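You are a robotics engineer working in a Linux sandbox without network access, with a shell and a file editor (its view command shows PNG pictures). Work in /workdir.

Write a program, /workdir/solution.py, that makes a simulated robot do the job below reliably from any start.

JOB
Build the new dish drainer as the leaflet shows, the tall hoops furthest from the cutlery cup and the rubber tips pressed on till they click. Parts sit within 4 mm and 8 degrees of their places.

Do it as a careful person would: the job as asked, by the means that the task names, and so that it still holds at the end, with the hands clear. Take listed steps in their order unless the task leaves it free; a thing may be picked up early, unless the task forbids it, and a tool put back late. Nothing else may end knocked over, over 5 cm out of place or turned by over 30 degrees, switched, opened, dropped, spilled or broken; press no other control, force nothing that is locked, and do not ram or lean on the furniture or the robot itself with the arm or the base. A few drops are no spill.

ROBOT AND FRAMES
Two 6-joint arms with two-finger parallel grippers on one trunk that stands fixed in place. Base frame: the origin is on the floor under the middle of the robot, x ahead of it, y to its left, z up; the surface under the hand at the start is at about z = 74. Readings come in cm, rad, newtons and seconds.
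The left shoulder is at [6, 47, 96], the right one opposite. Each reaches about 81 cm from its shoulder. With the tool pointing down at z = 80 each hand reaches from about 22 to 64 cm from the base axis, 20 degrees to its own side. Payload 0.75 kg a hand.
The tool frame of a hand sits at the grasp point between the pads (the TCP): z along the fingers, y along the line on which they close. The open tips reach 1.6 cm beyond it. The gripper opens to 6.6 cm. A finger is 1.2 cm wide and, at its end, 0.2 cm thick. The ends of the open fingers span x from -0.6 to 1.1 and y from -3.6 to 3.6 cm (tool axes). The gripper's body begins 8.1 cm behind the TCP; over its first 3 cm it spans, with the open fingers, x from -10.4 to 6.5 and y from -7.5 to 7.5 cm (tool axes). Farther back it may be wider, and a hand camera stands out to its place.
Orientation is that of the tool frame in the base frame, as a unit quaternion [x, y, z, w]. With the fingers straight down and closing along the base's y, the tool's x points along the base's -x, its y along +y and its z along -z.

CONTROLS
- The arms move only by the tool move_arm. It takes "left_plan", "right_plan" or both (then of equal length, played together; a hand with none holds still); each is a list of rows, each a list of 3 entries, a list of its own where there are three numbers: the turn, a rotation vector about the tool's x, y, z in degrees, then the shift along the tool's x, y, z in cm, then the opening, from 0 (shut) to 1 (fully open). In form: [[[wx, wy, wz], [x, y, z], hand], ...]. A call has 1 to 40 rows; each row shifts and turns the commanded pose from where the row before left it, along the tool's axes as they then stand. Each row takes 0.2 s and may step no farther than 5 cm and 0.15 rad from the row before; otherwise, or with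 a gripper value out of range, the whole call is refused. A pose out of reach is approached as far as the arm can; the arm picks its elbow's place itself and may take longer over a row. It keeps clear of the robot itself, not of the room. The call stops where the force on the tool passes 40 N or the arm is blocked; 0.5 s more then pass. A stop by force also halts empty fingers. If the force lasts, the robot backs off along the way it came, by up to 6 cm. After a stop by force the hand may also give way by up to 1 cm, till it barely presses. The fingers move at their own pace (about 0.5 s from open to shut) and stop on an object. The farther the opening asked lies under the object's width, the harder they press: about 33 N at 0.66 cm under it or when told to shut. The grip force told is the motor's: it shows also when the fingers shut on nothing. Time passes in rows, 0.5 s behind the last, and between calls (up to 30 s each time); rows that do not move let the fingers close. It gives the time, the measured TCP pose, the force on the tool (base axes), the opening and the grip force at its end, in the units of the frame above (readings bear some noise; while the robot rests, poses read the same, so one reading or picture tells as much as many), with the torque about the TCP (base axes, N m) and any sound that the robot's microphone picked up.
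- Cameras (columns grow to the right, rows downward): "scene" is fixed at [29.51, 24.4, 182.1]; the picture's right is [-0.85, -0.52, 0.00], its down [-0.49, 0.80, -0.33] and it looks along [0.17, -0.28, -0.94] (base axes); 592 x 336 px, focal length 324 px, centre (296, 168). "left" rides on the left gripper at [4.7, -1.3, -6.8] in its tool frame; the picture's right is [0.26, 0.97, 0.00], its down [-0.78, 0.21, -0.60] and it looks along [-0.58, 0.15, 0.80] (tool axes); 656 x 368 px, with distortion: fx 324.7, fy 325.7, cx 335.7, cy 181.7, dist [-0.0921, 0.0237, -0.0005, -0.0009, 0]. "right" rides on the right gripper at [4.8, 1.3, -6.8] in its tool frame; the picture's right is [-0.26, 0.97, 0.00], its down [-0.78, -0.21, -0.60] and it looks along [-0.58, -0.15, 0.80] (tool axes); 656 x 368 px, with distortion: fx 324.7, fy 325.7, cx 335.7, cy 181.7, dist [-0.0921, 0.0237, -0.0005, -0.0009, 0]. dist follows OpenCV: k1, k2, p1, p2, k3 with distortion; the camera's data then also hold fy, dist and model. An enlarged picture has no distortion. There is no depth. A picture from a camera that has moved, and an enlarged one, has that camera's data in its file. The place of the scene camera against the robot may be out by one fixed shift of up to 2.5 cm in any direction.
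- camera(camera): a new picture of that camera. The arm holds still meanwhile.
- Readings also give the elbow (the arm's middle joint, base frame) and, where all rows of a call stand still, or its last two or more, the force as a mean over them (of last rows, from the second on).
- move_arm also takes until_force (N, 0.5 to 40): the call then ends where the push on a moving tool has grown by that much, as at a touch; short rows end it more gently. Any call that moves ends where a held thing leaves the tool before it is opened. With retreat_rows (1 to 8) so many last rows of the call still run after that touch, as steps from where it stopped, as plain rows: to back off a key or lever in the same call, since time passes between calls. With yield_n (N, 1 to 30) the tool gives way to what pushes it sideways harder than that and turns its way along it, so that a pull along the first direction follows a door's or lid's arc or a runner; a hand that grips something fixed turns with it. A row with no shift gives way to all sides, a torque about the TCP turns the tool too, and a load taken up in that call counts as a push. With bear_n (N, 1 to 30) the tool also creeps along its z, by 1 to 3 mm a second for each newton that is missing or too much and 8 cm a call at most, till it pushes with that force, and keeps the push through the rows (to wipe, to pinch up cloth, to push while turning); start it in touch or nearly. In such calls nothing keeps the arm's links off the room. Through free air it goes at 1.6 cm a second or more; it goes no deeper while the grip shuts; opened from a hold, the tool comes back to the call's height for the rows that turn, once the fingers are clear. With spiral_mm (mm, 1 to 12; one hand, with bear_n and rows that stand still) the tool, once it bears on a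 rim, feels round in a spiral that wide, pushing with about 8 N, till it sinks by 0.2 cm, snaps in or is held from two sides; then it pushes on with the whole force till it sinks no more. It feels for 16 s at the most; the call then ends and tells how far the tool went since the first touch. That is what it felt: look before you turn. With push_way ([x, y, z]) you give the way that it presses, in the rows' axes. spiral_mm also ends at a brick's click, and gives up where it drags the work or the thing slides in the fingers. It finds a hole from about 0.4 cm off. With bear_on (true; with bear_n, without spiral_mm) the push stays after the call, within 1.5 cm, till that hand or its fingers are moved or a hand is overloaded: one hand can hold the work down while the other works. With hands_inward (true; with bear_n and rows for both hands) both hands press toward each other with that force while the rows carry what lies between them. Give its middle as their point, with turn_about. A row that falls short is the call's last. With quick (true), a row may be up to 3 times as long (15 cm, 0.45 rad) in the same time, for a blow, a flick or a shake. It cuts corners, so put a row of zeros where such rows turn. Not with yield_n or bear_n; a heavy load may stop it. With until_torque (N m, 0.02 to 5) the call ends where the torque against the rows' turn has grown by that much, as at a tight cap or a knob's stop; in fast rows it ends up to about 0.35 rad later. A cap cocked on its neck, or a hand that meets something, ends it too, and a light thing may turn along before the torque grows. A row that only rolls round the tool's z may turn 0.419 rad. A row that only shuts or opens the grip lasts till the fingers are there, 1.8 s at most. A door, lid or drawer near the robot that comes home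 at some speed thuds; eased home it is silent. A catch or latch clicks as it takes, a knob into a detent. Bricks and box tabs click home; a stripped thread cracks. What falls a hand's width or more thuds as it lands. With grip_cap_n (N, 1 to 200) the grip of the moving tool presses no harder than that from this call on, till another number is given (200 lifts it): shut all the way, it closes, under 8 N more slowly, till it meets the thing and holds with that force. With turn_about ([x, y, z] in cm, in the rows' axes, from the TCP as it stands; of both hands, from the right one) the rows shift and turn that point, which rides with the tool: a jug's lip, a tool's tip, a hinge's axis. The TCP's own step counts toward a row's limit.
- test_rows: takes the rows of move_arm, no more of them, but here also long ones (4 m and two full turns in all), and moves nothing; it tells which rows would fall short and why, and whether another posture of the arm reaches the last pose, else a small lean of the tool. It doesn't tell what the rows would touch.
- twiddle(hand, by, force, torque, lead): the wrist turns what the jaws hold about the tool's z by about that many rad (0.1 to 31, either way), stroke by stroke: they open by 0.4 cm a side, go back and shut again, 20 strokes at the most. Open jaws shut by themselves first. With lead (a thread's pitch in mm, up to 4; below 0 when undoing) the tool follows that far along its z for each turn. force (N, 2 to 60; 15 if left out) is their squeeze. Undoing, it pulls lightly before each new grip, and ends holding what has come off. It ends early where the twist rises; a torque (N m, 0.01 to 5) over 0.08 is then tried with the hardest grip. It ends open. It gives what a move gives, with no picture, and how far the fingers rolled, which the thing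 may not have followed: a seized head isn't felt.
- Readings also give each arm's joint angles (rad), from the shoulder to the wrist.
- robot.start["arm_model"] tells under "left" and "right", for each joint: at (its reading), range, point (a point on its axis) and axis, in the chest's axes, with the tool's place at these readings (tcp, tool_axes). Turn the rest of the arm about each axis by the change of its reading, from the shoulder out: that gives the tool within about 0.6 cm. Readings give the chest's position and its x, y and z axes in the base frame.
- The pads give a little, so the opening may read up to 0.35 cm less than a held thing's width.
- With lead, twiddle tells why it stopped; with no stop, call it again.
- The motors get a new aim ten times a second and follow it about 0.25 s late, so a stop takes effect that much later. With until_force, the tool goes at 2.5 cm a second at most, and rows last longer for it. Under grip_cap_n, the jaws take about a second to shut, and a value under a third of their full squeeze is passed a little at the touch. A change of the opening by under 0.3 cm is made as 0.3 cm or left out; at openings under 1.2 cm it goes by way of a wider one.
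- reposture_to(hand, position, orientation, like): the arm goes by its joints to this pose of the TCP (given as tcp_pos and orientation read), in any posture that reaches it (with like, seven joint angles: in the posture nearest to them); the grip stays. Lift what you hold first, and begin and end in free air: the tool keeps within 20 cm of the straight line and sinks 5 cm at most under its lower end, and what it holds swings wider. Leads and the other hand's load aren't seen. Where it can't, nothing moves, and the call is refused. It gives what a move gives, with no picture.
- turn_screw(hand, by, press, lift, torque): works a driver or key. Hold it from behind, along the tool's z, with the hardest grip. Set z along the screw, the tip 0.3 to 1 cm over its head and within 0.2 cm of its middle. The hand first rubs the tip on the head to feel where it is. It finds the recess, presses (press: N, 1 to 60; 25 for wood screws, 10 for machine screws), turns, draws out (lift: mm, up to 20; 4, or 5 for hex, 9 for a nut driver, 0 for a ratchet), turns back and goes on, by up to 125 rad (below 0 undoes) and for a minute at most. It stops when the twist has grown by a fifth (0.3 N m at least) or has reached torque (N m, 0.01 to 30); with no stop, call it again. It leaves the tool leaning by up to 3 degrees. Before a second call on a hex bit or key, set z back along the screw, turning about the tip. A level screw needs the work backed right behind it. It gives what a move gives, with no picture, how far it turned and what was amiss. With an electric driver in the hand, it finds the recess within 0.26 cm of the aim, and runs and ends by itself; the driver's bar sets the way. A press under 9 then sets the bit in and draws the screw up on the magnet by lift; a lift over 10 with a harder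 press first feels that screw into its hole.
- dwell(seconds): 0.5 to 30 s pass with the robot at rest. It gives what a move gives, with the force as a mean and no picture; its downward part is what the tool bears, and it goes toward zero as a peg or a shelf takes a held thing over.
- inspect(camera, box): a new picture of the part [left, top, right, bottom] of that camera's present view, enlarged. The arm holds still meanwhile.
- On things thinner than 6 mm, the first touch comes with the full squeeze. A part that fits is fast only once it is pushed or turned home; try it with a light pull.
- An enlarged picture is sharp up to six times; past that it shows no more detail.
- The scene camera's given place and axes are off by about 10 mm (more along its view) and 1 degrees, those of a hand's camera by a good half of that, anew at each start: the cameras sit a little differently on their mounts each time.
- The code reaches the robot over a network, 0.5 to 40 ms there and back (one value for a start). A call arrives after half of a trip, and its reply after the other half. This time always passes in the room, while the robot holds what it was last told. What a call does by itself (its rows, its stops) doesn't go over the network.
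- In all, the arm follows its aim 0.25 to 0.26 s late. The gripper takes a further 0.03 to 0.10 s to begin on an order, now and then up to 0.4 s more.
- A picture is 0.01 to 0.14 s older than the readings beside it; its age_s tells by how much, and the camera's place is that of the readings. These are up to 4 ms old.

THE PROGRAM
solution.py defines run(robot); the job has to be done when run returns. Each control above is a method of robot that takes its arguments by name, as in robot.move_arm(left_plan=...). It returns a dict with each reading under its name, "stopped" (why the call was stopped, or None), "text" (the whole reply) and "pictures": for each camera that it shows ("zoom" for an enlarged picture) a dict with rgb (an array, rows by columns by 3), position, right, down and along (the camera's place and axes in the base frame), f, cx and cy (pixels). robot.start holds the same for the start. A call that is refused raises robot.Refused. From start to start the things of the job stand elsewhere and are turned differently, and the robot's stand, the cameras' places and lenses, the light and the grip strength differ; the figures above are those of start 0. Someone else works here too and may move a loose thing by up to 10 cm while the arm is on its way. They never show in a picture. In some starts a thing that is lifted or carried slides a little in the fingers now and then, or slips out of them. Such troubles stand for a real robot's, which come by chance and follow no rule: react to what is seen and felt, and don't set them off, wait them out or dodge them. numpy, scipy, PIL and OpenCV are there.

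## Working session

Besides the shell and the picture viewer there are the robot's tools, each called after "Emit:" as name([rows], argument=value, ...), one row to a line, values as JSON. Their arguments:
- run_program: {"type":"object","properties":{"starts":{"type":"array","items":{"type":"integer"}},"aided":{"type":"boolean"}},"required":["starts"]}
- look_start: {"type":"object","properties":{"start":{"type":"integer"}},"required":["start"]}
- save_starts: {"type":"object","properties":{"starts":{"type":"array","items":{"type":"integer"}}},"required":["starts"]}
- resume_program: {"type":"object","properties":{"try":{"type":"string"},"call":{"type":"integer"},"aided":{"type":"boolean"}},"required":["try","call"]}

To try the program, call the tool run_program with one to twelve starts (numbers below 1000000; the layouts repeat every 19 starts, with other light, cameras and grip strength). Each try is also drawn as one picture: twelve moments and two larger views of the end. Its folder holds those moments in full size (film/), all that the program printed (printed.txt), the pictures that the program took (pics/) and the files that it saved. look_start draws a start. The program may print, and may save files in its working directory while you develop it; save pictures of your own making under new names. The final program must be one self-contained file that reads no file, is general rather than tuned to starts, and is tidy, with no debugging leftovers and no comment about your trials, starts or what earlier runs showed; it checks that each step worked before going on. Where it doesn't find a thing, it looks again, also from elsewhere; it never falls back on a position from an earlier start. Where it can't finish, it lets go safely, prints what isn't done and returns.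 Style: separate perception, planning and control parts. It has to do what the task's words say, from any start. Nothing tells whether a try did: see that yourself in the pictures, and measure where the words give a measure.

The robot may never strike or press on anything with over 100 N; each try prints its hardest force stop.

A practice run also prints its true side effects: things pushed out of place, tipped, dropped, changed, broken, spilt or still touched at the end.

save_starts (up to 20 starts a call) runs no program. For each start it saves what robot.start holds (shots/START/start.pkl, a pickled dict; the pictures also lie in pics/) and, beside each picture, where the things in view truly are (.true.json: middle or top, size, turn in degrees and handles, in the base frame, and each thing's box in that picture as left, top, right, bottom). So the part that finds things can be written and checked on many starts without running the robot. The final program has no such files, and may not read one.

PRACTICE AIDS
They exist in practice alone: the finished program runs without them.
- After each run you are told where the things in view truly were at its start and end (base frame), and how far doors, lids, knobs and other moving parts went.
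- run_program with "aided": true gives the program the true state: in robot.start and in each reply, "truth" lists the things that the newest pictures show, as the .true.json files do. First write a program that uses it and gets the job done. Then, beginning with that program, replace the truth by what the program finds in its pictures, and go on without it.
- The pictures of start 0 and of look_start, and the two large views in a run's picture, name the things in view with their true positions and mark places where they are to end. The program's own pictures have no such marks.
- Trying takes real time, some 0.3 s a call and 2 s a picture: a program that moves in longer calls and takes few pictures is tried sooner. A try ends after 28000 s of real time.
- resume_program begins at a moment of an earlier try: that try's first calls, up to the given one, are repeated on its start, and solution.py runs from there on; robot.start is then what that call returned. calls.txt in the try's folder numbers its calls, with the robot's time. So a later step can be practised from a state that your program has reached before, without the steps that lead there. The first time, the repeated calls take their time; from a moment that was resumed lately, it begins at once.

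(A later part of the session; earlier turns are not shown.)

```bash
cd /workdir; cat src/76_handler.py src/90_job.py
```

```text
# ======================================================================================
# Control: handling parts
# ======================================================================================
TCP = np.zeros((1, 3))


def cornered(corner, tilt, aside, twist=0.0):
    """Tilts a box down toward this corner of its bottom, shifts it that way, by so much along both of its sides, and twists it."""
    way = np.sign(corner) * (1, 1, 0)
    return pose(rot_z(twist) @ rotation(tilt * cross(Z, way)), corner + aside * way) @ pose(None, -corner)


class Handler:
    """Picks parts up, passes them from hand to hand, sets them down and puts them in their seats."""

    def __init__(self, world, mover, inspector):
        self.world, self.mover, self.inspector = world, mover, inspector

    def _grip(self, arm, part, grasp):
        """Goes in from the stand-off and shuts the jaws on the part."""
        tool = part.pose @ grasp.frame
        arm.glide(backed(tool, STAND_OFF * 0.65), 5)
        arm.settle(backed(tool, STAND_OFF * 0.6), TCP, 0.1)
        arm.glide(tool, 3)
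        if np.linalg.norm(arm.miss(tool, TCP)) > 0.7 or arm.settle(tool, TCP, 0.12, tries=3) > 0.3:
            raise Trouble(f"the fingers did not get round the {part.kind.name}")
        if not max(grasp.width - 0.55, 0.08) < arm.grip() < grasp.width + 0.35:
            arm.set_jaws(grasp.opening)
            raise Trouble(f"the fingers did not close on the {part.kind.name}")

    def _let_go(self, part, seat=None):
        arm, opening = part.holder, part.grasp.opening
        part.pass_to(None, seat=seat)
        arm.bear(arm.q, 0)
        arm.set_jaws(opening)
        arm.glide(backed(arm.tool, STAND_OFF), 4)
        self.mover.withdraw(arm)

    def _approach(self, arm, part, grasp):
        """Takes the open hand to the stand-off before a part."""
        tool = part.pose @ grasp.frame
        ready = backed(tool, STAND_OFF)
        self.mover.withdraw(arm)
        arm.set_jaws(grasp.opening)
        self.mover.bring(arm, Space(self.world, arm, others=[]).way_out(ready, Z, grasp.opening), [ready, tool])
        arm.glide(ready, 8)

    def pick(self, part, hold):
        arm, grasp = hold.arm, hold.grasp
        part.pose = hold.frame
        self._approach(arm, part, grasp)
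        if not self.inspector.glance(arm, part):
            self.inspector.at_rest(arm, part)
            self._approach(arm, part, grasp)
        self._grip(arm, part, grasp)
        part.pass_to(arm, grasp)
        arm.glide(shifted(arm.tool, 2.5 * Z), 4)
        self.mover.withdraw(arm)

    def hand_over(self, part, hold):
        giver, taker, grasp = part.holder, hold.arm, hold.grasp
        self.mover.bring(giver, hold.frame @ inverse(part.relative))
        self.inspector.in_hand(part)
        if hands_apart(part.grasp.moved(inverse(part.relative)), grasp, giver.hand) < 0.3:
            raise Trouble(f"the {part.kind.name} has slid in the fingers")
        tool = part.pose @ grasp.frame
        taker.set_jaws(grasp.opening)
        self.mover.bring(taker, Space(self.world, taker).way_out(tool, -tool[:3, 2], grasp.opening, STAND_OFF))
        self._grip(taker, part, grasp)
        opening = part.grasp.opening
        part.pass_to(taker, grasp)
        giver.set_jaws(opening)
        giver.glide(Space(self.world, giver).way_out(giver.tool, -giver.tool[:3, 2], opening, STAND_OFF), 5)

    def _over(self, part, frame, height):
        """The tool pose that holds the part so high over this pose."""
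        return shifted(frame, height * Z) @ inverse(part.relative)

    def _stops(self, part, frame):
        """Tool poses on the way down to this pose of the part, and on the way off without it."""
        there = self._over(part, frame, 0)
        return [shifted(backed(there, back), rise * Z) for back in (0, STAND_OFF) for rise in (0, 6, 12)]

    def _bring_over(self, part, frame, height):
        arm, low = part.holder, self._over(part, frame, height)
        self.mover.bring(arm, Space(self.world, arm, others=[]).way_out(low, Z, arm.opening), self._stops(part, frame))

    def _check_in_hand(self, part, frame):
        """Measures how the part sits in the fingers, and gives up the way to frame if that has changed much."""
        before = part.relative
        self.inspector.in_hand(part)
        if np.linalg.norm(apply(before, part.body.marks) - apply(part.relative, part.body.marks), axis=1).max() > 1.2:
            raise Trouble(f"the {part.kind.name} has slid in the fingers")
        self.mover.make_room(part.holder, self._stops(part, frame))

    def set_down(self, part, hold):
        arm = part.holder
        self._bring_over(part, hold.frame, 3)
        self._check_in_hand(part, hold.frame)
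        arm.glide(self._over(part, hold.frame, 0.6), 5)
        arm.glide(self._over(part, hold.frame, -0.1), 2)
        part.pose = hold.frame
        self._let_go(part)
        self.inspector.at_rest(self.world.other(arm), part)

    def put_away(self, part):
        """Lays a part, just as it is held, on the table in front of the deck."""
        corners = apply(part.pose, part.body.corners)
        foot = np.r_[corners[:, :2].mean(axis=0), min(corners[:, 2].min(), part.holder.tool[2, 3] - 2)]
        frame = shifted(part.pose, apply(self.world.deck, [8 * SIDE[part.holder.hand], -15.5, 0.2]) - foot)
        self._bring_over(part, frame, 3)
        part.holder.glide(self._over(part, frame, 0), 3)
        self._let_go(part)

    def draw_deck(self, hold, distance):
        """Takes the deck by its ledge and draws it so far toward the robot. It turns a little as it comes."""
        world, arm, ledge = self.world, hold.arm, Part(self.world, LEDGE, hold.frame)
        self._approach(arm, ledge, hold.grasp)
        self._grip(arm, ledge, hold.grasp)
        start, way = arm.tool, -world.deck[:3, 1]
        q = arm.chain.reach(shifted(start, distance * way))
        for force in range(0, 22, 3):
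            arm.bear(q, force, way)
            if (arm.tool - start)[:3, 3] @ way > distance - 0.5:
                break
        arm.bear(arm.q, 0)
        shift = (arm.tool - start)[:3, 3] * (1, 1, 0)
        world.deck = shifted(world.deck @ LEDGE_PLACE, shift) @ pose(rot_z(-0.035 * shift @ way)) @ inverse(LEDGE_PLACE)
        arm.set_jaws(hold.grasp.opening)
        arm.glide(backed(arm.tool, STAND_OFF), 4)
        self.inspector.deck(arm)

    def _goal(self, part, seat):
        """The seat's pose, turned as the part is."""
        return min(self.world.seat_pose(seat) @ turns(part.kind), key=lambda frame: gap(frame, part.pose)[1])

    def _offset(self, part, goal):
        """How far the part's feet are beside their places, and how high over them."""
        offsets = apply(part.pose, part.body.feet) - apply(goal, part.body.feet)
        return np.linalg.norm(offsets[:, :2], axis=1).max(), offsets[:, 2].mean()

    def _line_up(self, part, goal):
        """Comes down in short steps till the part is just over its seat and in line with it."""
        arm, depth = part.holder, part.kind.depth
        for tolerance in (0.07, 0.09, 0.12, 0.15, 0.19, 0.23):
            arm.glide(self._over(part, goal, depth + 1.5), 5)
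            for height in (1.1, 0.8, 0.55, 0.35):
                arm.follow([arm.chain.reach(self._over(part, goal, depth + height))], 0.15, learn=0.6)
            if self._offset(part, goal)[0] < tolerance:
                break
        return self._offset(part, goal)[0]

    def _sink(self, part, goal, height, enough):
        """Lowers a part toward this height. If it is held up above enough, it is pressed straight down so that its seat
        can guide it. Tells whether it got that low."""
        arm = part.holder
        arm.glide(self._over(part, goal, height), 3)
        for force in (4, 7):
            if (reached := self._offset(part, goal)[1]) > enough:
                arm.bear(arm.chain.reach(self._over(part, goal, reached)), force)
        return self._offset(part, goal)[1] < enough

    def _lower(self, part, goal):
        """Lowers a part into its seat as far as it goes freely. Tells whether that is far enough."""
        self._line_up(part, goal)
        start, depth = self._offset(part, goal)[1], part.kind.depth
        stages = [(start - 0.9, start - 0.7)] + [(height, height + 0.8) for height in np.arange(depth - 2.0, 0.5, -2.2)]
        return all(self._sink(part, goal, *stage) for stage in stages) and (
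            self._sink(part, goal, -0.35, 0.45) or self._offset(part, goal)[1] < 0.9)

    def _entry(self, part, goal, dip):
        """The corner by which a tub goes in, and its tilt: firmly held, steep, and with room for the hand."""
        arm, space = part.holder, Space(self.world, part.holder, others=[], loaded=False)

        def rating(entry):
            corner, tilt = entry
            q = arm.chain.reach(self._over(part, goal @ cornered(corner, tilt, 0.1), dip))
            way = unit(apply(goal, corner) - goal[:3, 3])
            firmness = way @ (0.3 * (arm.tool - part.pose)[:3, 3] + 0.2 * unit(arm.tool[:3, 3] - arm.chain.shoulder))
            return 4 * min(space.clearance(q, arm.opening), 10 * arm.chain.room(q), 0.3) + firmness + 8 * tilt

        tilts = [tilt for tilt in (0.06, 0.09) if tilt * part.body.high[2] < 0.5]
        return max(itertools.product(part.body.feet, tilts), key=rating)

    def _tip_in(self, part, goal):
        """Brings a tub in by one corner, moves that into the corner of the frame, and presses it there while the tub is
        righted with a wiggle. Tells whether it has gone down."""
        arm, dip = part.holder, part.kind.depth - 0.7
        corner, tilt = self._entry(part, goal, dip)
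        self._line_up(part, goal @ cornered(corner, tilt, -0.3))
        for aside in (-0.3, 0.3):
            arm.glide(self._over(part, goal @ cornered(corner, tilt, aside), dip), 2)
        push = goal[:3, :3] @ [*1.5 * np.sign(corner[:2]), -4]
        for share, twist in [(1, 0), (0.4, 0), (0.3, 0.03), (0.2, -0.03), (0, 0)]:
            arm.glide(self._over(part, goal @ cornered(corner, share * tilt, 0.1, twist), 0), 2.4, push)
        return self._offset(part, goal)[1] < 0.55

    def _press(self, part, goal):
        """Presses a tip harder and harder, bringing it back in line as it drifts, till it clicks. Tells whether it did."""
        arm, snaps, aim = part.holder, part.holder.snaps, goal
        self._line_up(part, goal)
        arm.glide(self._over(part, goal, 0.5), 3)
        for force in (6, 10, 14, 18, 22) if self._offset(part, goal)[1] < 1.3 else ():
            aside = self._offset(part, goal)[0]
            if arm.snaps > snaps or aside > 0.6:
                break
            aim = shifted(aim, (aside > 0.3) * (goal - part.pose)[:3, 3] * (0.5, 0.5, 0))
            arm.bear(arm.chain.reach(self._over(part, aim, 0)), force)
        if arm.snaps == snaps:
            # The tip may yet click as the hand eases off. It then takes the post along, which has to go down again.
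            arm.glide(self._over(part, goal, 0.9), 2)
            if arm.snaps > snaps:
                arm.glide(self._over(part, goal, 0.1), 2)
        return arm.snaps > snaps

    def insert(self, part, seat, hold):
        arm, observer, height = part.holder, self.world.other(part.holder), part.kind.depth + 2
        self._bring_over(part, hold.frame, height)
        if seat.base:
            self.inspector.at_rest(observer, seat.base.part)
        elif self.inspector.deck(observer) > 1.0:
            raise Trouble("the deck has been moved")
        arm.glide(self._over(part, self._goal(part, seat), height + 3), 8)
        self._check_in_hand(part, self._goal(part, seat))
        goal = self._goal(part, seat)
        put_in = self._press if part.kind is TIP else self._tip_in if part.body.hollow else self._lower
        if not put_in(part, shifted(goal, 0.12 * (part.mishaps > 1) * rot_z(2.4 * part.mishaps) @ X)):
            arm.glide(self._over(part, goal, height), 4)
            raise Trouble(f"the {part.kind.name} did not go in")
        part.pose, seat.part = goal, part
        self._let_go(part, seat)
        self.inspector.at_rest(observer, part)
# ======================================================================================
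# The job
# ======================================================================================
class Job:
    """Fills the seats one by one, and puts right what goes wrong on the way."""

    PATIENCE = 20

    def __init__(self, robot):
        self.world = World({hand: Arm(robot, hand) for hand in HANDS})
        self.mover = Mover(self.world)
        self.inspector = Inspector(self.world, self.mover)
        self.handler = Handler(self.world, self.mover, self.inspector)
        self.seats = leaflet_steps()

    def missing(self):
        wanted = collections.Counter(seat.kind for seat in self.seats)
        return wanted - collections.Counter(part.kind for part in self.world.parts)

    def free_arms(self):
        return [arm for arm in self.world.arms.values() if not self.world.held_by(arm)]

    def nearest_arm(self, place):
        return min(self.free_arms(), key=lambda arm: np.linalg.norm(arm.chain.shoulder - place))

    def look_over(self, middle, reach, kinds, upright):
        """Takes the missing parts of these kinds that are within reach of middle into the world."""
        world = self.world
        arms = [self.nearest_arm(np.r_[middle, world.table])] if abs(middle[1]) > 12 else self.free_arms()
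        search = self.inspector.seek(arms, np.r_[middle - reach, world.table], np.r_[middle + reach, world.table + 14])
        for kind in kinds if search else []:
            if count := self.missing()[kind]:
                world.parts += [Part(world, kind, frame) for frame in search.find(kind, count, world.things(), upright)]

    def survey(self, hint=None):
        """Finds all missing parts: on their trays, round the hinted place, or anywhere on the table."""
        world = self.world
        for wider in (0, 4, 8):
            for place, kinds in TRAYS:
                if sum(self.missing()[kind] for kind in kinds) > (hint is not None and not wider):
                    self.look_over(apply(world.leaflet, [*place, 0])[:2], np.array([20, 17]) + wider, kinds, True)
            if self.missing() and hint is not None:
                self.look_over(hint[:2], np.array([13, 13]) + wider, self.missing(), False)
        for place in itertools.product((0, -25, 25, -48, 48), (-8, 12)):
            if self.missing():
                self.look_over(apply(world.leaflet, [*place, 0])[:2], np.array([17, 17]), self.missing(), False)
        if self.missing():
            raise Trouble("not found: " + ", ".join(kind.name for kind in self.missing()))
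        world.surveyed = True

    def find_anew(self, part):
        """Searches for a lost part. If no hand had it, its neighbours may have been moved as well."""
        world, hint = self.world, apply(part.pose, part.body.middle)
        gone = [other for other in world.parts if other is part or other.carrier is part
                or not (part.holder or part.placed or other.holder or other.placed)]
        world.parts = [other for other in world.parts if other not in gone]
        for seat in self.seats:
            seat.part = None if seat.part in gone else seat.part
        try:
            self.clear_hands()
        finally:
            world.surveyed = False
        self.take_stock(hint)

    def take_stock(self, hint=None):
        self.clear_hands()
        self.inspector.deck(self.nearest_arm(self.world.deck[:3, 3]))
        self.survey(hint)

    def clear_hands(self):
        for arm in self.world.arms.values():
            if not self.world.held_by(arm) and arm.jaws == 0:
                arm.set_jaws(arm.opening + 1.25)
            self.mover.withdraw(arm)

    def recover(self, part, lost):
        """After a mishap with this part: gets the hands clear and finds out where the part is."""
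        part.mishaps += 1
        if part.holder:
            part.holder.feel()
            if part.holder.emptied:
                return self.find_anew(part)
            if lost and not self.inspector.near_hand(part):
                self.handler.put_away(part)
        if lost and not part.holder:
            return self.find_anew(part)
        self.clear_hands()
        if not part.holder:
            self.inspector.at_rest(self.nearest_arm(part.pose[:3, 3]), part)

    def seated(self, seat):
        """Whether the seat's part sits as it should."""
        part = seat.part
        if part.kind is TIP or seat.base and not seat.base.part:
            return True
        error = inverse(self.world.seat_pose(seat)) @ part.pose
        turn = abs(wrapped(heading(error), np.pi)) if part.kind.turns == 2 else 0
        steepest = 0.05 if part.body.hollow else min(0.39 / part.body.middle[2], 0.115)
        return np.hypot(*error[:2, 3]) < 0.55 and abs(error[2, 3]) < 0.34 and turn < 0.1 and lean(error) < steepest

    def choose(self, seat):
        """The part to go on with, and the best plan for it. A part in a hand comes first, then a stray one."""
        world, best = self.world, NO_PLAN
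        loose = sorted((part for part in world.parts if part.kind is seat.kind and not part.placed), key=lambda part: part.pose[0, 3])
        strays = [part for part in loose if fallen(part.pose) or abs(apply(inverse(world.deck), part.pose[:3, 3])[0]) < 18]
        candidates = [part for part in loose if part.holder] or strays or loose
        chosen = min(candidates, key=lambda part: part.mishaps)
        for part in candidates:
            plan = Planner(world, part, world.seat_pose(seat)).plan(best.cost - 0.3)
            if plan.cost < best.cost - 0.3:
                best, chosen = plan, part
        return chosen, best

    def advance(self, seat, part, plan):
        """Does the next step toward filling a seat."""
        if not plan.way:
            if part.holder:
                self.handler.put_away(part)
            raise Trouble(f"no way was found to bring the {part.kind.name} to its place")
        if not part.holder:
            self.handler.pick(part, plan.first)
        elif plan.way == "pass":
            self.handler.hand_over(part, plan.second)
        elif plan.way == "rest":
            self.handler.set_down(part, plan.second)
        else:
            self.handler.insert(part, seat, plan.second)

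    def attempt(self, action, part=None):
        """Does something, with this part or with none, and recovers if it goes wrong."""
        for _ in range(4):
            try:
                return action()
            except Trouble as trouble:
                print(f"Looking again, as {trouble}.")
                lost = isinstance(trouble, Lost) and trouble.part in self.world.parts
                part = trouble.part if lost else part
                action = functools.partial(self.recover, part, lost) if part in self.world.parts else self.take_stock
        raise Trouble("one mishap followed another")

    def empty_seat(self):
        """The first seat that is still to be filled. A part that sits badly counts as loose again."""
        for seat in self.seats:
            if seat.part and not self.seated(seat):
                print(f"The {seat.kind.name} does not sit right.")
                seat.part.pass_to(None)
                seat.part.mishaps += 1
                seat.part = None
        held = [part.kind for part in self.world.parts if part.holder]
        empty = [seat for seat in self.seats if not seat.part and (not seat.base or seat.base.part)]
        return next((seat for seat in empty if seat.kind in held or not held), None)

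    def overreach(self, seat):
        """How far to draw the deck in, if this seat is far for the right hand. It always stays near its first place."""
        world = self.world
        beyond = np.linalg.norm(world.seat_pose(seat)[:2, 3] - world.arms["right"].chain.shoulder[:2]) - 65.5
        allowed = 3.5 - gap(world.deck, world.leaflet)[0]
        return min(beyond + 2, allowed) if beyond > 0 and allowed > 1 and len(self.free_arms()) == 2 else 0

    def draw_near(self, distance):
        self.handler.draw_deck(hold_on_deck(self.world, self.world.arms["right"]), distance)

    def build(self):
        steps = collections.Counter()
        while seat := self.empty_seat():
            steps[seat] += 1
            if steps[seat] > self.PATIENCE:
                raise Trouble(f"the {seat.kind.name} would not go in")
            if self.missing():
                self.attempt(self.survey)
            part, plan = self.choose(seat)
            too_far = seat.kind is DISH or not (plan.way or fallen(part.pose))
            if too_far and steps[seat] % 4 and (distance := self.overreach(seat)):
                self.attempt(functools.partial(self.draw_near, distance))
            else:
                self.attempt(functools.partial(self.advance, seat, part, plan), part)

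    def check(self):
        """Looks at all parts once more, and tells whether they sit as they should."""
        for part in self.inspector.overview([seat.part for seat in self.seats]):
            self.inspector.at_rest(self.nearest_arm(part.pose[:3, 3]), part)
        return not self.empty_seat()

    def complete(self):
        for _ in range(4):
            self.build()
            if self.attempt(self.check):
                return
        raise Trouble("not all parts stay in their places")

    def park(self):
        for arm in self.world.arms.values():
            self.mover.park(arm)

    def leave(self):
        """Puts down what the hands hold, and takes them out of the way."""
        for arm in self.world.arms.values():
            with contextlib.suppress(Trouble):
                if part := self.world.held_by(arm):
                    self.handler.put_away(part)
            with contextlib.suppress(Trouble):
                self.mover.park(arm)

    def run(self):
        try:
            self.park()
            self.inspector.calibrate()
            self.complete()
            print("The drainer is built.")
        except Trouble as trouble:
            undone = collections.Counter(seat.kind.name for seat in self.seats if not seat.part)
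            print(f"Gave up: {trouble}. Not put in:", ", ".join(f"{name} ({count})" for name, count in undone.items()))
        finally:
            self.leave()


def run(robot):
    Job(robot).run()
```

```bash
cd /workdir; cat src/74_inspector.py src/44_fit.py src/70_arm.py src/72_mover.py
```

```text
# ======================================================================================
# Control: looking
# ======================================================================================
def resting(part):
    """The subject for a part that no hand holds."""
    frame, turn = part.pose, 0.04 if part.kind.turns == 2 else 1e-3
    hidden = part.kind.depth + 0.1 if part.placed and part.kind is not TIP else holder_height(part.kind)
    capped = part.kind is POST and any(other.carrier is part for other in part.world.parts)
    return Subject(part.body, frame, frame, (0.04, 0.04, turn, 0.15, 0.15, 1e-3 if capped else 0.3),
                   0 if fallen(frame) else frame[2, 3] + hidden)


class Inspector:
    """Moves the hands' cameras to good places and brings the world up to date from what they show."""

    GOOD, FAIR = 0.65, 0.4

    def __init__(self, world, mover):
        self.world, self.mover, self.sights = world, mover, Sights(world)

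    def _snap(self, arm, subject=None):
        if subject:
            reach = subject.body.box + np.sign(subject.body.box - subject.body.middle)
            view = arm.camera.zoom(apply(subject.guess, reach), arm.q)
        else:
            view = arm.camera.whole()
        view.blockers = self.world.robot_in_view(arm, view.q)
        return view

    def _free(self, arm):
        self.mover.withdraw(arm)
        arm.set_jaws(FULL_OPENING)

    def _visit(self, arm, ranked):
        """Goes to the best of these postures to which there is a way. Gives what is known after a look from there."""
        return next((known for q, known in ranked[:5] if self.mover.travel(arm, q)), None)

    def _sight_deck(self, calibration, arm, count):
        """Takes pictures till the arm has so many sightings of the deck. Tells whether they all fit together."""
        world = self.world
        for attempt in range(45):
            if calibration.count(arm.hand) >= count or calibration.misfits >= 3:
                break
            found = bool(calibration.sightings) and attempt % 8 < 7
            middle = calibration.deck[:3, 3] if found else np.array([46, 0, world.table])
            steepest, scatter = (1.0, 6) if found else (0.6, 3 + attempt / 2)
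            postures = self.sights.around(arm, middle + [-2, 0, 2], (21, 35), steepest, 10, scatter)
            with contextlib.suppress(Trouble):
                if self._visit(arm, [(q, True) for q in itertools.islice(postures, 5)]):
                    if calibration.add(arm.camera.whole(), middle):
                        world.table, world.deck = calibration.table, calibration.deck
        self.mover.park(arm)
        return calibration.misfits < 3 and calibration.count(arm.hand) >= count / 2

    def calibrate(self):
        """Finds the deck, and fits both arms and their cameras to pictures of it. Begins anew if it is moved meanwhile."""
        world, earliest = self.world, []
        for _ in range(4):
            calibration = Calibration({hand: arm.camera for hand, arm in world.arms.items()})
            done = all(self._sight_deck(calibration, world.arms[hand], count)
                       for hand, count in [("left", 10), ("right", 16), ("left", 16)])
            earliest = earliest if len(earliest) > 2 else calibration.sightings[:3]
            if done:
                world.leaflet = calibration.deck_as_seen(earliest)
                return
        raise Trouble("the deck was not found")

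    def seek(self, arms, low, high, count=6):
        """A search over this box, made of new pictures from these arms, or None if they cannot look there."""
        points = np.array(list(itertools.product(*np.linspace(0.9 * low + 0.1 * high, 0.1 * low + 0.9 * high, 5).T)))
        known, views = np.zeros((len(points), 3, 3)), []
        for arm in arms:
            self._free(arm)
            for _ in range(count // len(arms)):
                after = self._visit(arm, self.sights.for_region(arm, points, known))
                if after is not None:
                    known = after
                    views.append(self._snap(arm))
        return Search(views, low, high, self.world.table) if len(views) > 1 else None

    def _fit(self, views, subject):
        fit = Fit(views, subject)
        if fit.quality > self.GOOD:
            return fit
        wide = Fit(views, subject._replace(spread=np.multiply(subject.spread, 3.5)))
        return max(fit, Fit(views, subject._replace(guess=wide.pose)), key=lambda fit: fit.quality)

    def measure(self, arm, subject, without, steepest=1.3, fewest=2, others=()):
        """The fit of a subject to new pictures from this arm and to the other views, or None if it does not show."""
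        self._free(arm)
        things, views, fit = self.world.things(without), [], None
        known = np.diag(1 / np.square(subject.spread))
        while len(views) < fewest + 2:
            known = self._visit(arm, self.sights.for_subject(arm, subject, things, known, steepest, not views))
            if known is None:
                break
            views.append(covered(self._snap(arm, subject), things))
            if len(views) >= fewest:
                fit = self._fit([*others, *views], subject)
                if fit.quality < self.GOOD and len(views) > fewest:
                    latest = self._fit([*others, *views[-fewest:]], subject)
                    fit = latest if latest.quality > fit.quality + 0.2 else fit
                if fit.quality > self.GOOD and fit.doubt < 0.07:
                    break
        return fit if fit and fit.quality > self.FAIR else None

    @staticmethod
    def _update(part, fit):
        if not fit:
            raise Lost(part)
        part.pose = fit.pose

    def _held(self, part):
        """The fit of a held part as the other hand's camera sees it. A tip is small enough to show in its own, too."""
        arm = part.holder
        subject = Subject(part.body, part.pose, backed(arm.tool, -0.5), (0.05, 0.08, 0.04, 0.3, 0.15, 0.3), 0)
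        own = [covered(self._snap(arm, subject), self.world.things([part]))] if part.kind is TIP else []
        return self.measure(self.world.other(arm), subject, [part], others=own)

    def in_hand(self, part):
        """Measures how a part sits in the fingers. Where it shows badly, it is held out for that and brought back."""
        arm, there, fit = part.holder, part.holder.tool, self._held(part)
        if fit and fit.doubt < 0.12:
            return self._update(part, fit)
        self.mover.park(self.world.other(arm))
        self.mover.withdraw(arm)
        self._visit(arm, [(q, True) for q in self.sights.held_out(arm)])
        self._update(part, self._held(part))
        self.mover.bring(arm, there)

    def at_rest(self, arm, part):
        """Measures a part that no hand holds."""
        self._update(part, self.measure(arm, resting(part), [part]))

    def near_hand(self, part):
        """Searches all round the fingers for a part that has swung in them. Tells whether it is there."""
        arm, reach = part.holder, part.body.size + 1
        search = self.seek([self.world.other(arm)], arm.tool[:3, 3] - reach, arm.tool[:3, 3] + reach, 4)
        for frame in search.find(part.kind, 1, self.world.things([part]), upright=False) if search else []:
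            if part.body.clearance(frame, apply(arm.tool, np.outer([-1, 0, 1], Z)), 9) < 1:
                part.pose = frame
                return True
        return False

    def glance(self, arm, part):
        """Tells whether a part shows, from where the hand stands, as it should, and then corrects its pose a little."""
        subject = resting(part)._replace(pivot=backed(arm.tool, -STAND_OFF), spread=(0.02, 0.02, 0.03, 0.15, 0.2, 0.06))
        fit = Fit([covered(self._snap(arm), self.world.things([part]))], subject)
        if fit.quality > self.GOOD:
            part.pose = fit.pose
        return fit.quality > self.GOOD

    def overview(self, parts):
        """Looks over the deck, and gives those of these parts that do not show clearly where they should be."""
        world, unclear = self.world, []
        corners = apply(world.deck, block((-17, -12, 1), (17, 12, 13)))
        views = []
        for arm in world.arms.values():
            search = self.seek([arm], corners.min(axis=0), corners.max(axis=0), 3)
            views += search.views if search else []
            self.mover.park(arm)
        for part in parts:
            fit = Fit([covered(view, world.things([part])) for view in views], resting(part)) if views else None
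            if fit and fit.quality > self.GOOD and fit.doubt < 0.12:
                part.pose = fit.pose
            else:
                unclear.append(part)
        return unclear

    def _sockets(self, arm, fewest):
        """The deck's pose by the holes of its sockets, or None if they are not near their places."""
        deck = self.world.deck
        fit = self.measure(arm, Subject(HOLES, deck, deck, (1e-4, 1e-4, 0.008, 0.15, 0.15, 0.03), 0), [DECK], 0.8, fewest)
        return stay_pose([*fit.pose[:2, 3], heading(fit.pose)], self.world.table) if fit and fit.quality > 0.5 else None

    def _deck_anew(self, arm):
        """Searches for the deck by its holes and by the wires that stand in them."""
        world = self.world
        wires = [apply(inverse(world.deck) @ part.pose, part.body.core["black"]) for part in world.parts
                 if part.placed and part.kind in (HANDLE, TALL_HOOP, LOW_HOOP)]
        corners = apply(world.deck, block((-22, -17, 0), (22, 17, 13)))
        surveyed, world.surveyed = world.surveyed, False
        try:
            search = self.seek([arm], corners.min(axis=0), corners.max(axis=0), 4)
        finally:
            world.surveyed = surveyed
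        loose = [(part.body, part.pose) for part in world.parts if not part.placed]
        return search.stand(np.vstack([SOCKETS[:, :3], *wires]), world.deck, loose) if search else world.deck

    def deck(self, arm):
        """Checks where the deck stands, and finds it anew if it has been moved. Tells how far it has gone."""
        world, before = self.world, self.world.deck
        for attempt in range(5):
            found = self._sockets(arm, 3 if attempt else 1)
            if found is None:
                world.deck = self._deck_anew(arm)
                continue
            moved = np.linalg.norm(apply(found, HOLES.box) - apply(before, HOLES.box), axis=1).max()
            if moved < 0.15 or attempt:
                world.deck = before if moved < 0.15 else found
                return moved
        raise Trouble("the deck was not found again")
# ======================================================================================
# Perception: fitting a body's outline to pictures
# ======================================================================================
def hulls(view, body, frame):
    """For each piece: its corners on the outline, as points and as pixels."""
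    points = apply(frame, body.corners)
    pixels = view.project(points).astype(np.float32)
    for span in body.spans:
        order = cv2.convexHull(pixels[span], returnPoints=False)[:, 0] + span.start
        yield points[order], pixels[order]


def covered(view, things):
    """The view with pictures of the depth and the material of its blockers and of these (body, pose) pairs."""
    shapes = []
    for body, frame in [*view.blockers, *things]:
        local = apply(inverse(view.pose) @ frame, body.corners)
        if local[:, 2].max() < 1:
            continue
        pixels = view.project(np.c_[local[:, :2], np.maximum(local[:, 2], 0.5)], np.eye(4))
        if np.all(pixels.max(axis=0) > 0) and np.all(pixels.min(axis=0) < view.size):
            pixels, firsts = pixels.round().astype(np.int32), [span.start for span in body.spans]
            depths = np.add.reduceat(local[:, 2], firsts) / np.diff([*firsts, len(local)])
            shapes += [(depth, MATERIALS.index(material), pixels[span])
                       for depth, span, material in zip(depths, body.spans, body.materials) if depth > 0]
    view.cover = np.empty((*view.size[::-1], 2), np.float32)
    cv2.rectangle(view.cover, (0, 0), view.size.tolist(), (1e3, -1), cv2.FILLED)
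    for depth, material, pixels in sorted(shapes, key=lambda shape: -shape[0]):
        cv2.fillConvexPoly(view.cover, cv2.convexHull(pixels), (float(depth), material))
    return view


def lookup(image, pixels):
    column, row = np.moveaxis(np.clip(pixels.round().astype(int), 0, np.subtract(image.shape[1::-1], 1)), -1, 0)
    return image[row, column]


# A body that is sought around guess. Spread tells how far it may be turned and shifted in the axes of pivot.
# Nothing of it shows below floor.
Subject = collections.namedtuple("Subject", "body guess pivot spread floor")


class Outline:
    """The part of a body's outline that shows in one view."""

    def __init__(self, view, body, frame, floor):
        self.view, spacing = view, min(0.3, body.size / 20)
        points, normals, kinds, mask = [], [], [], np.zeros(view.size[::-1], np.uint8)
        for material, (corners, pixels) in zip(body.materials, hulls(view, body, frame)):
            cv2.fillConvexPoly(mask, (pixels * 16).astype(np.int32), 1, shift=4)
            corners, sides = np.vstack([corners, corners[:1]]), np.roll(pixels, -1, axis=0) - pixels
            way = np.r_[0, np.cumsum(np.linalg.norm(np.diff(corners, axis=0), axis=1))]
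            at = np.arange(spacing / 2, way[-1], spacing)
            points.append(np.column_stack([np.interp(at, way, column) for column in corners.T]))
            normals.append(unit(sides[np.searchsorted(way, at) - 1] @ [[0, -1], [1, 0]]))
            kinds += [MATERIALS.index(material)] * len(at)
        points, normals, kinds = np.vstack(points), np.vstack(normals), np.array(kinds, int)
        pixels, depth = view.project(points), np.maximum(view.depth(points), 1)
        across = normals * (view.focal[0] / depth)[:, None]
        keep = view.inside(pixels, 2) & (points[:, 2] > floor) & (depth > 3)
        keep &= lookup(mask, pixels + normals * 1.5 + across * 0.05) == 0
        for offset in (0.12, 0.3) if body is HOLES else (-0.15, 0.0, 0.15, 0.3):
            near, material = lookup(view.cover, pixels + across * offset).T
            keep &= (near > depth + 0.5) & (material != kinds) & (material != MATERIALS.index("robot"))
        self.points, self.normals, self.across = points[keep], normals[keep], across[keep]
        self.pixels, self.kinds = pixels[keep], kinds[keep]
        self.coarseness = np.maximum(depth[keep] / view.focal[0] / 0.07, 1)

    def tones(self, offsets):
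        """The picture's tones on lines across the outline."""
        tones = np.zeros((len(self.kinds), len(offsets)), np.float32)
        for kind in set(self.kinds):
            chosen = self.kinds == kind
            lines = self.pixels[chosen, None] + self.across[chosen, None] * offsets[:, None]
            tones[chosen] = sample(self.view.tone(MATERIALS[kind]), lines)
< truncated lines 278-289 >
...tones, width):
    """From 0 to 1: how clearly the tone falls outward over this many steps."""
    fall = -ndimage.gaussian_filter1d(tones, width, axis=1, order=1, mode="nearest") * width * 2.5
    return np.tanh(np.maximum(fall, 0))


def doubt(subject, covariance):
    """The standard deviation of a subject's marks, given that of its turn and shift."""
    arms = apply(inverse(subject.pivot) @ subject.guess, subject.body.marks)
    slopes = np.concatenate([np.cross(np.eye(3), arms[:, None]), np.broadcast_to(np.eye(3), (8, 3, 3))], axis=1)
    slopes = slopes @ subject.pivot[:3, :3].T * [1, 1, 0.6]
    return np.sqrt(np.einsum("nik,ij,njk", slopes, covariance, slopes) / 8)


class Fit:
    """The pose of a subject that best explains some covered views. Quality is the share of its outline that was met."""

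    STEP, FEWEST = 0.025, 12

    def __init__(self, views, subject):
        self.views, self.subject, self.spread = views, subject, np.asarray(subject.spread, float)
        self.step, self.count, self.quality, self.doubt = np.zeros(6), 0, 0.0, np.inf
        if self._search() and self._refine(0.2) and self._refine(0.1):
            self._refine(0.06)

    @property
    def pose(self):
        return nudged(self.subject.pivot, self.step) @ inverse(self.subject.pivot) @ self.subject.guess

    @property
    def evenness(self):
        """From 0 to 1: how evenly the outline is met all round. The edge of some other thing meets one side only."""
        met = np.split(self.matched, np.cumsum([len(outline.points) for outline in self.outlines])[:-1])
        bias = sum(np.linalg.norm(outline.normals[hits].sum(axis=0)) for outline, hits in zip(self.outlines, met))
        return 1 - bias / self.matched.sum()

    def _measure(self, reach):
        subject, offsets = self.subject, np.arange(-round(reach / self.STEP), round(reach / self.STEP) + 1) * self.STEP
        self.outlines = [Outline(view, subject.body, self.pose, subject.floor) for view in self.views]
        self.count = sum(len(outline.points) for outline in self.outlines)
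        pivot = shifted(subject.pivot, subject.pivot[:3, :3] @ self.step[3:])
        return (offsets, np.vstack([outline.tones(offsets) for outline in self.outlines]),
                np.vstack([outline.slopes(pivot) for outline in self.outlines]))

    def _search(self):
        """Tries many poses, closer and closer round the best."""
        subject = self.subject
        size = np.linalg.norm(apply(inverse(subject.pivot) @ subject.guess, subject.body.corners), axis=1).max()
        _, tones, slopes = self._measure(min(0.4 + 2.5 * (self.spread[:3].max() * size + self.spread[3:].max()), 3.5))
        if self.count < self.FEWEST:
            return False
        chosen = np.unique(np.linspace(0, self.count - 1, 220).astype(int))
        tones, slopes = tones[chosen], (slopes[chosen] * self.spread / self.STEP).astype(np.float32)
        random, last = np.random.default_rng(0), tones.shape[1] - 1
        tries = random.normal(size=(2000, 6)) * random.uniform(0.2, 1.3, (2000, 1))
        for width in (8, 6, 4, 3, 2):
            strength = edge_strength(tones, width)
            places = np.clip((tries.astype(np.float32) @ slopes.T + (last + 1) / 2).astype(np.int32), 0, last)
            score = strength[np.arange(len(chosen)), places].mean(axis=1) - 0.004 * np.sum(tries ** 2, axis=1)
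            best = tries[np.argsort(-score)[:25]]
            stride = np.linalg.cholesky(np.linalg.inv(slopes.T @ slopes / len(slopes) / width ** 2 + np.eye(6)))
            tries = np.vstack([best, np.repeat(best, 28, axis=0) + random.normal(size=(700, 6)) @ stride.T * 0.45])
        self.step = best[0] * self.spread
        return True

    def _refine(self, window):
        """Moves the outline onto the nearest edges within this distance."""
        offsets, tones, slopes = self._measure(window + 0.3)
        if self.count < self.FEWEST:
            self.quality = 0.0
            return False
        fall = -ndimage.gaussian_filter1d(tones, 1.6, axis=1, order=1, mode="nearest") * 4
        peak = np.argmax(np.tanh(fall) * np.exp(-0.5 * (offsets / window) ** 2), axis=1)
        edges = offsets[peak]
        for _ in range(3):
            share = np.maximum(fall, 1e-6) ** 2 * np.exp(-0.5 * ((offsets - edges[:, None]) / 0.06) ** 2)
            edges = share @ offsets / share.sum(axis=1)
        coarseness = np.concatenate([outline.coarseness for outline in self.outlines])
        strength = np.tanh(np.maximum(fall[np.arange(self.count), peak], 0) * 2 * coarseness)
        rows, change = np.c_[slopes, np.ones(self.count)], np.zeros(7)
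        prior = np.diag(1 / np.r_[self.spread, 0.04] ** 2)
        for scale in (window, window / 2, 0.04, 0.04):
            weight = (strength / (1 + ((edges - rows @ change) / scale / coarseness) ** 2) / 0.08 / coarseness) ** 2
            covariance = np.linalg.inv(rows.T * weight @ rows + prior)
            change = covariance @ (rows.T * weight @ edges - prior @ np.r_[self.step, 0])
        self.step = np.r_[rotation_vector(rotation(change[:3]) @ rotation(self.step[:3])), self.step[3:] + change[3:6]]
        inner, outer = (tones[np.arange(self.count), np.clip(peak + step, 0, len(offsets) - 1)] for step in (-8, 8))
        self.matched = (abs(edges - rows @ change) < 0.08 * coarseness) & (strength > 0.45) & (inner - outer > 0.15)
        self.quality = self.matched.sum() / sum(SHOWING[outline.kinds].sum() for outline in self.outlines)
        self.doubt = doubt(self.subject, covariance[:6, :6])
        return True
# ======================================================================================
# Control: one arm
# ======================================================================================
NO_FORCE = np.zeros(3)


class Arm:
    """Drives one arm by its joints, making up for their sag and friction."""

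    SAG = np.array([0, 0.015, 0.010, 0.011, 0.007, 0])
    FRICTION = np.array([0.0045, 0.001, 0.0072, 0.0028, 0.0016, 0.0055])
    LOADED_FRICTION = np.array([0, 0.0095, 0, 0, 0, 0])
    STIFFNESS = 100 * np.array([120, 225, 200, 45, 70, 10])

    def __init__(self, robot, hand):
        self.robot, self.hand = robot, hand
        self.chain = Chain(hand, robot.start)
        self.camera = HandCamera(robot, hand, self.chain)
        self.read(robot.start)
        self.trim, self.way = np.zeros(6), np.zeros(6)
        self.aim, self.jaws, self.in_step = self.q, 1.0, False
        self.gripped, self.snaps = 0.0, 0

    def read(self, reply):
        self.reply = reply
        self.q = joint_reading(reply, self.hand, self.chain)
        self.opening = reply[self.hand + "_opening"]

    @property
    def tool(self):
        return self.chain.tool(self.q)

    @property
    def emptied(self):
        """Whether what the jaws had gripped has gone."""
        return self.opening < 0.4 * self.gripped

    def shape(self, q=None, opening=None):
        return arm_things(self.hand, self.chain, self.q if q is None else q, self.opening if opening is None else opening)

    def _aim_for(self, q, force=NO_FORCE):
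        """The command that brings the joints to q, each coming the way it last went. If the tool is held up there, the soft
        joints are bent so that it presses with this force."""
        load = self.chain.load(q)
        bend = force @ self.chain.jacobian(q)[:3] / self.STIFFNESS
        return q - self.SAG * load + self.way * (self.FRICTION + self.LOADED_FRICTION * abs(load)) + self.trim + bend

    def _rows(self, aim, pace):
        """Rows that take the command to these joint angles."""
        count = 1
        while True:
            poses = [self.chain.forward(self.aim + (aim - self.aim) * k / count) for k in range(count + 1)]
            steps = [inverse(a) @ b for a, b in zip(poses, poses[1:])]
            worst = max(np.max(np.divide(gap(np.eye(4), step), (4.8, 0.145))) for step in steps) / pace
            if worst <= 1:
                self.aim = aim
                return [[np.degrees(rotation_vector(step[:3, :3])).tolist(), step[:3, 3].tolist(), self.jaws]
                        for step in steps]
            count = max(count + 1, int(count * worst))

    def _still(self, count):
        return [[[0, 0, 0], [0, 0, 0], self.jaws]] * count

    def _play(self, rows):
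        for first in range(0, len(rows), 40):
            self.read(self.robot.move_arm(**{self.hand + "_plan": rows[first:first + 40]}))
            self.snaps += any(line.startswith("heard") and ("snap" in line or "click" in line)
                              for line in self.reply["text"].splitlines())
            if self.reply["stopped"] or "out of reach" in self.reply["text"]:
                self.way[:], self.aim, self.in_step = 0, self.q, False
                raise Trouble(f"the {self.hand} arm stopped: {self.reply['stopped'] or 'out of reach'}")
            if self.emptied:
                raise Trouble(f"the {self.hand} hand has lost what it held")

    def synchronise(self):
        """Makes the robot's command the same as the one kept here. Needs free air."""
        self.trim[:] = 0
        self.aim = self._aim_for(self.q)
        tool = self.chain.forward(self.aim)
        try:
            self.read(self.robot.reposture_to(hand=self.hand, position=tool[:3, 3].tolist(),
                                              orientation=Rotation.from_matrix(tool[:3, :3]).as_quat().tolist(),
                                              like=np.insert(self.aim, 2, 0).tolist()))
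            self.in_step = True
        except self.robot.Refused:
            self.aim = self.q

    def follow(self, path, pace=1.0, pause=0, learn=0.0, force=NO_FORCE):
        """Goes through these joint readings, with pause rows of rest at each."""
        rows, last = [], self.q
        for q in path:
            self.way = np.clip((q - last) / 0.0015, -1, 1)
            rows += self._rows(self._aim_for(q, force), pace) + self._still(pause)
            last = q
        self._play(rows)
        self.trim = np.clip(self.trim + learn * (last - self.q), -0.02, 0.02)

    def glide(self, tool, speed=6.0, force=NO_FORCE):
        """Goes to this pose along a straight line."""
        start = self.tool
        count = int(max(np.divide(gap(start, tool), (1.0, 0.08)))) + 1
        path = self.chain.reach(np.array([between(start, tool, (k + 1) / count) for k in range(count)]))
        if self.chain.room(path).min() < min(self.chain.room(self.q) - 0.02, -0.12) or abs(np.diff([self.q, *path], axis=0)).max() > 1:
            raise Trouble(f"the {self.hand} arm cannot go straight there")
        self.follow(path, speed / 24, force=force)

    def miss(self, tool, points):
        """By how much these points of the tool would have to move for it to be at this pose."""
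        return apply(tool, points) - apply(self.tool, points)

    def settle(self, tool, points, tolerance, tries=6):
        """Brings these points of the tool within tolerance of their places. Gives the miss that is left."""
        for attempt in range(tries + 1):
            miss = np.linalg.norm(self.miss(tool, points) * (1, 1, 0.4), axis=1).max()
            if miss < tolerance or attempt == tries:
                return miss
            self.follow([self.chain.reach(tool)], learn=0.5)

    def bear(self, q, force, direction=-Z):
        """Makes the tool, held up at readings q, press in this direction with this force."""
        self._play(self._rows(self._aim_for(q, force * direction), 0.15))

    def set_jaws(self, opening):
        """Opens or shuts the jaws to this width."""
        jaws = float(np.clip(opening / FULL_OPENING, 0, 1))
        if jaws != self.jaws:
            self.jaws, self.gripped = jaws, 0.0
            self._play(self._still(1))

    def grip(self):
        """Shuts the jaws, and gives the width at which they stop."""
        self.set_jaws(0)
        self.gripped = self.opening
        return self.gripped

    def feel(self):
        """Stands still for a moment, so that the jaws follow what they hold."""
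        self.read(self.robot.dwell(seconds=1.0))
# ======================================================================================
# Control: moving through free air
# ======================================================================================
class Mover:
    """Takes the arms from place to place, clear of the things and of each other."""

    def __init__(self, world):
        self.world = world

    def withdraw(self, arm):
        """Takes an arm out from among the things: an empty hand first back along its fingers, then up and inward."""
        space = Space(self.world, arm)
        inward = unit(Z + unit(arm.chain.shoulder - arm.tool[:3, 3]))
        ways = [(0.9, -arm.tool[:3, 2], STAND_OFF)] * (not self.world.held_by(arm)) + [(0.8 * ROOMY, Z, 17), (0.9, inward, 10)]
        for wanted, direction, most in ways:
            if space.clearance(arm.q, arm.opening) < wanted:
                arm.glide(space.way_out(arm.tool, direction, arm.opening, most=most), 7)

    def travel(self, arm, q):
        """Goes to these readings. Tells whether there was a way."""
        if not arm.in_step:
            arm.synchronise()
        path = Space(self.world, arm).route(arm.q, q, arm.opening)
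        if path is not None and abs(q - arm.q).max() > 0.002:
            arm.trim *= 0.3
            arm.follow(path, 0.7 if self.world.held_by(arm) else 1.0, pause=1, learn=0.5)
            arm.in_step &= bool(abs(arm.q - q).max() < 0.03)
        return path is not None

    def park(self, arm):
        """Takes an arm up and to its own side."""
        self.withdraw(arm)
        for x, y, z in [(30, 40, 34), (24, 46, 38), (38, 34, 38)]:
            if self.travel(arm, arm.chain.reach(pose(axes(-Z, Y), [x, -y * SIDE[arm.hand], self.world.table + z]))):
                return
        raise Trouble(f"the {arm.hand} arm finds no way aside")

    def make_room(self, arm, tools):
        """Takes the other arm aside if it is idle and would be near this one at any of these poses."""
        other, things = self.world.other(arm), [*self.world.parts, DECK]
        near, alone = Space(self.world, arm, things), Space(self.world, arm, things, [])
        postures = [] if self.world.held_by(other) else arm.chain.reach(np.array(tools))
        if any(near.clearance(q, arm.opening) < alone.clearance(q, arm.opening) for q in postures):
            self.park(other)

    def bring(self, arm, tool, onward=()):
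        """Goes to this pose; the other arm makes room for that, and for going on to the onward poses."""
        other, q = self.world.other(arm), arm.chain.reach(tool)
        self.withdraw(arm)
        self.make_room(arm, [tool, *onward])
        for aside in [other] * (not self.world.held_by(other)) + [arm]:
            if self.travel(arm, q):
                return
            self.park(aside)
        if not self.travel(arm, q):
            raise Trouble(f"the {arm.hand} arm finds no free way")
```

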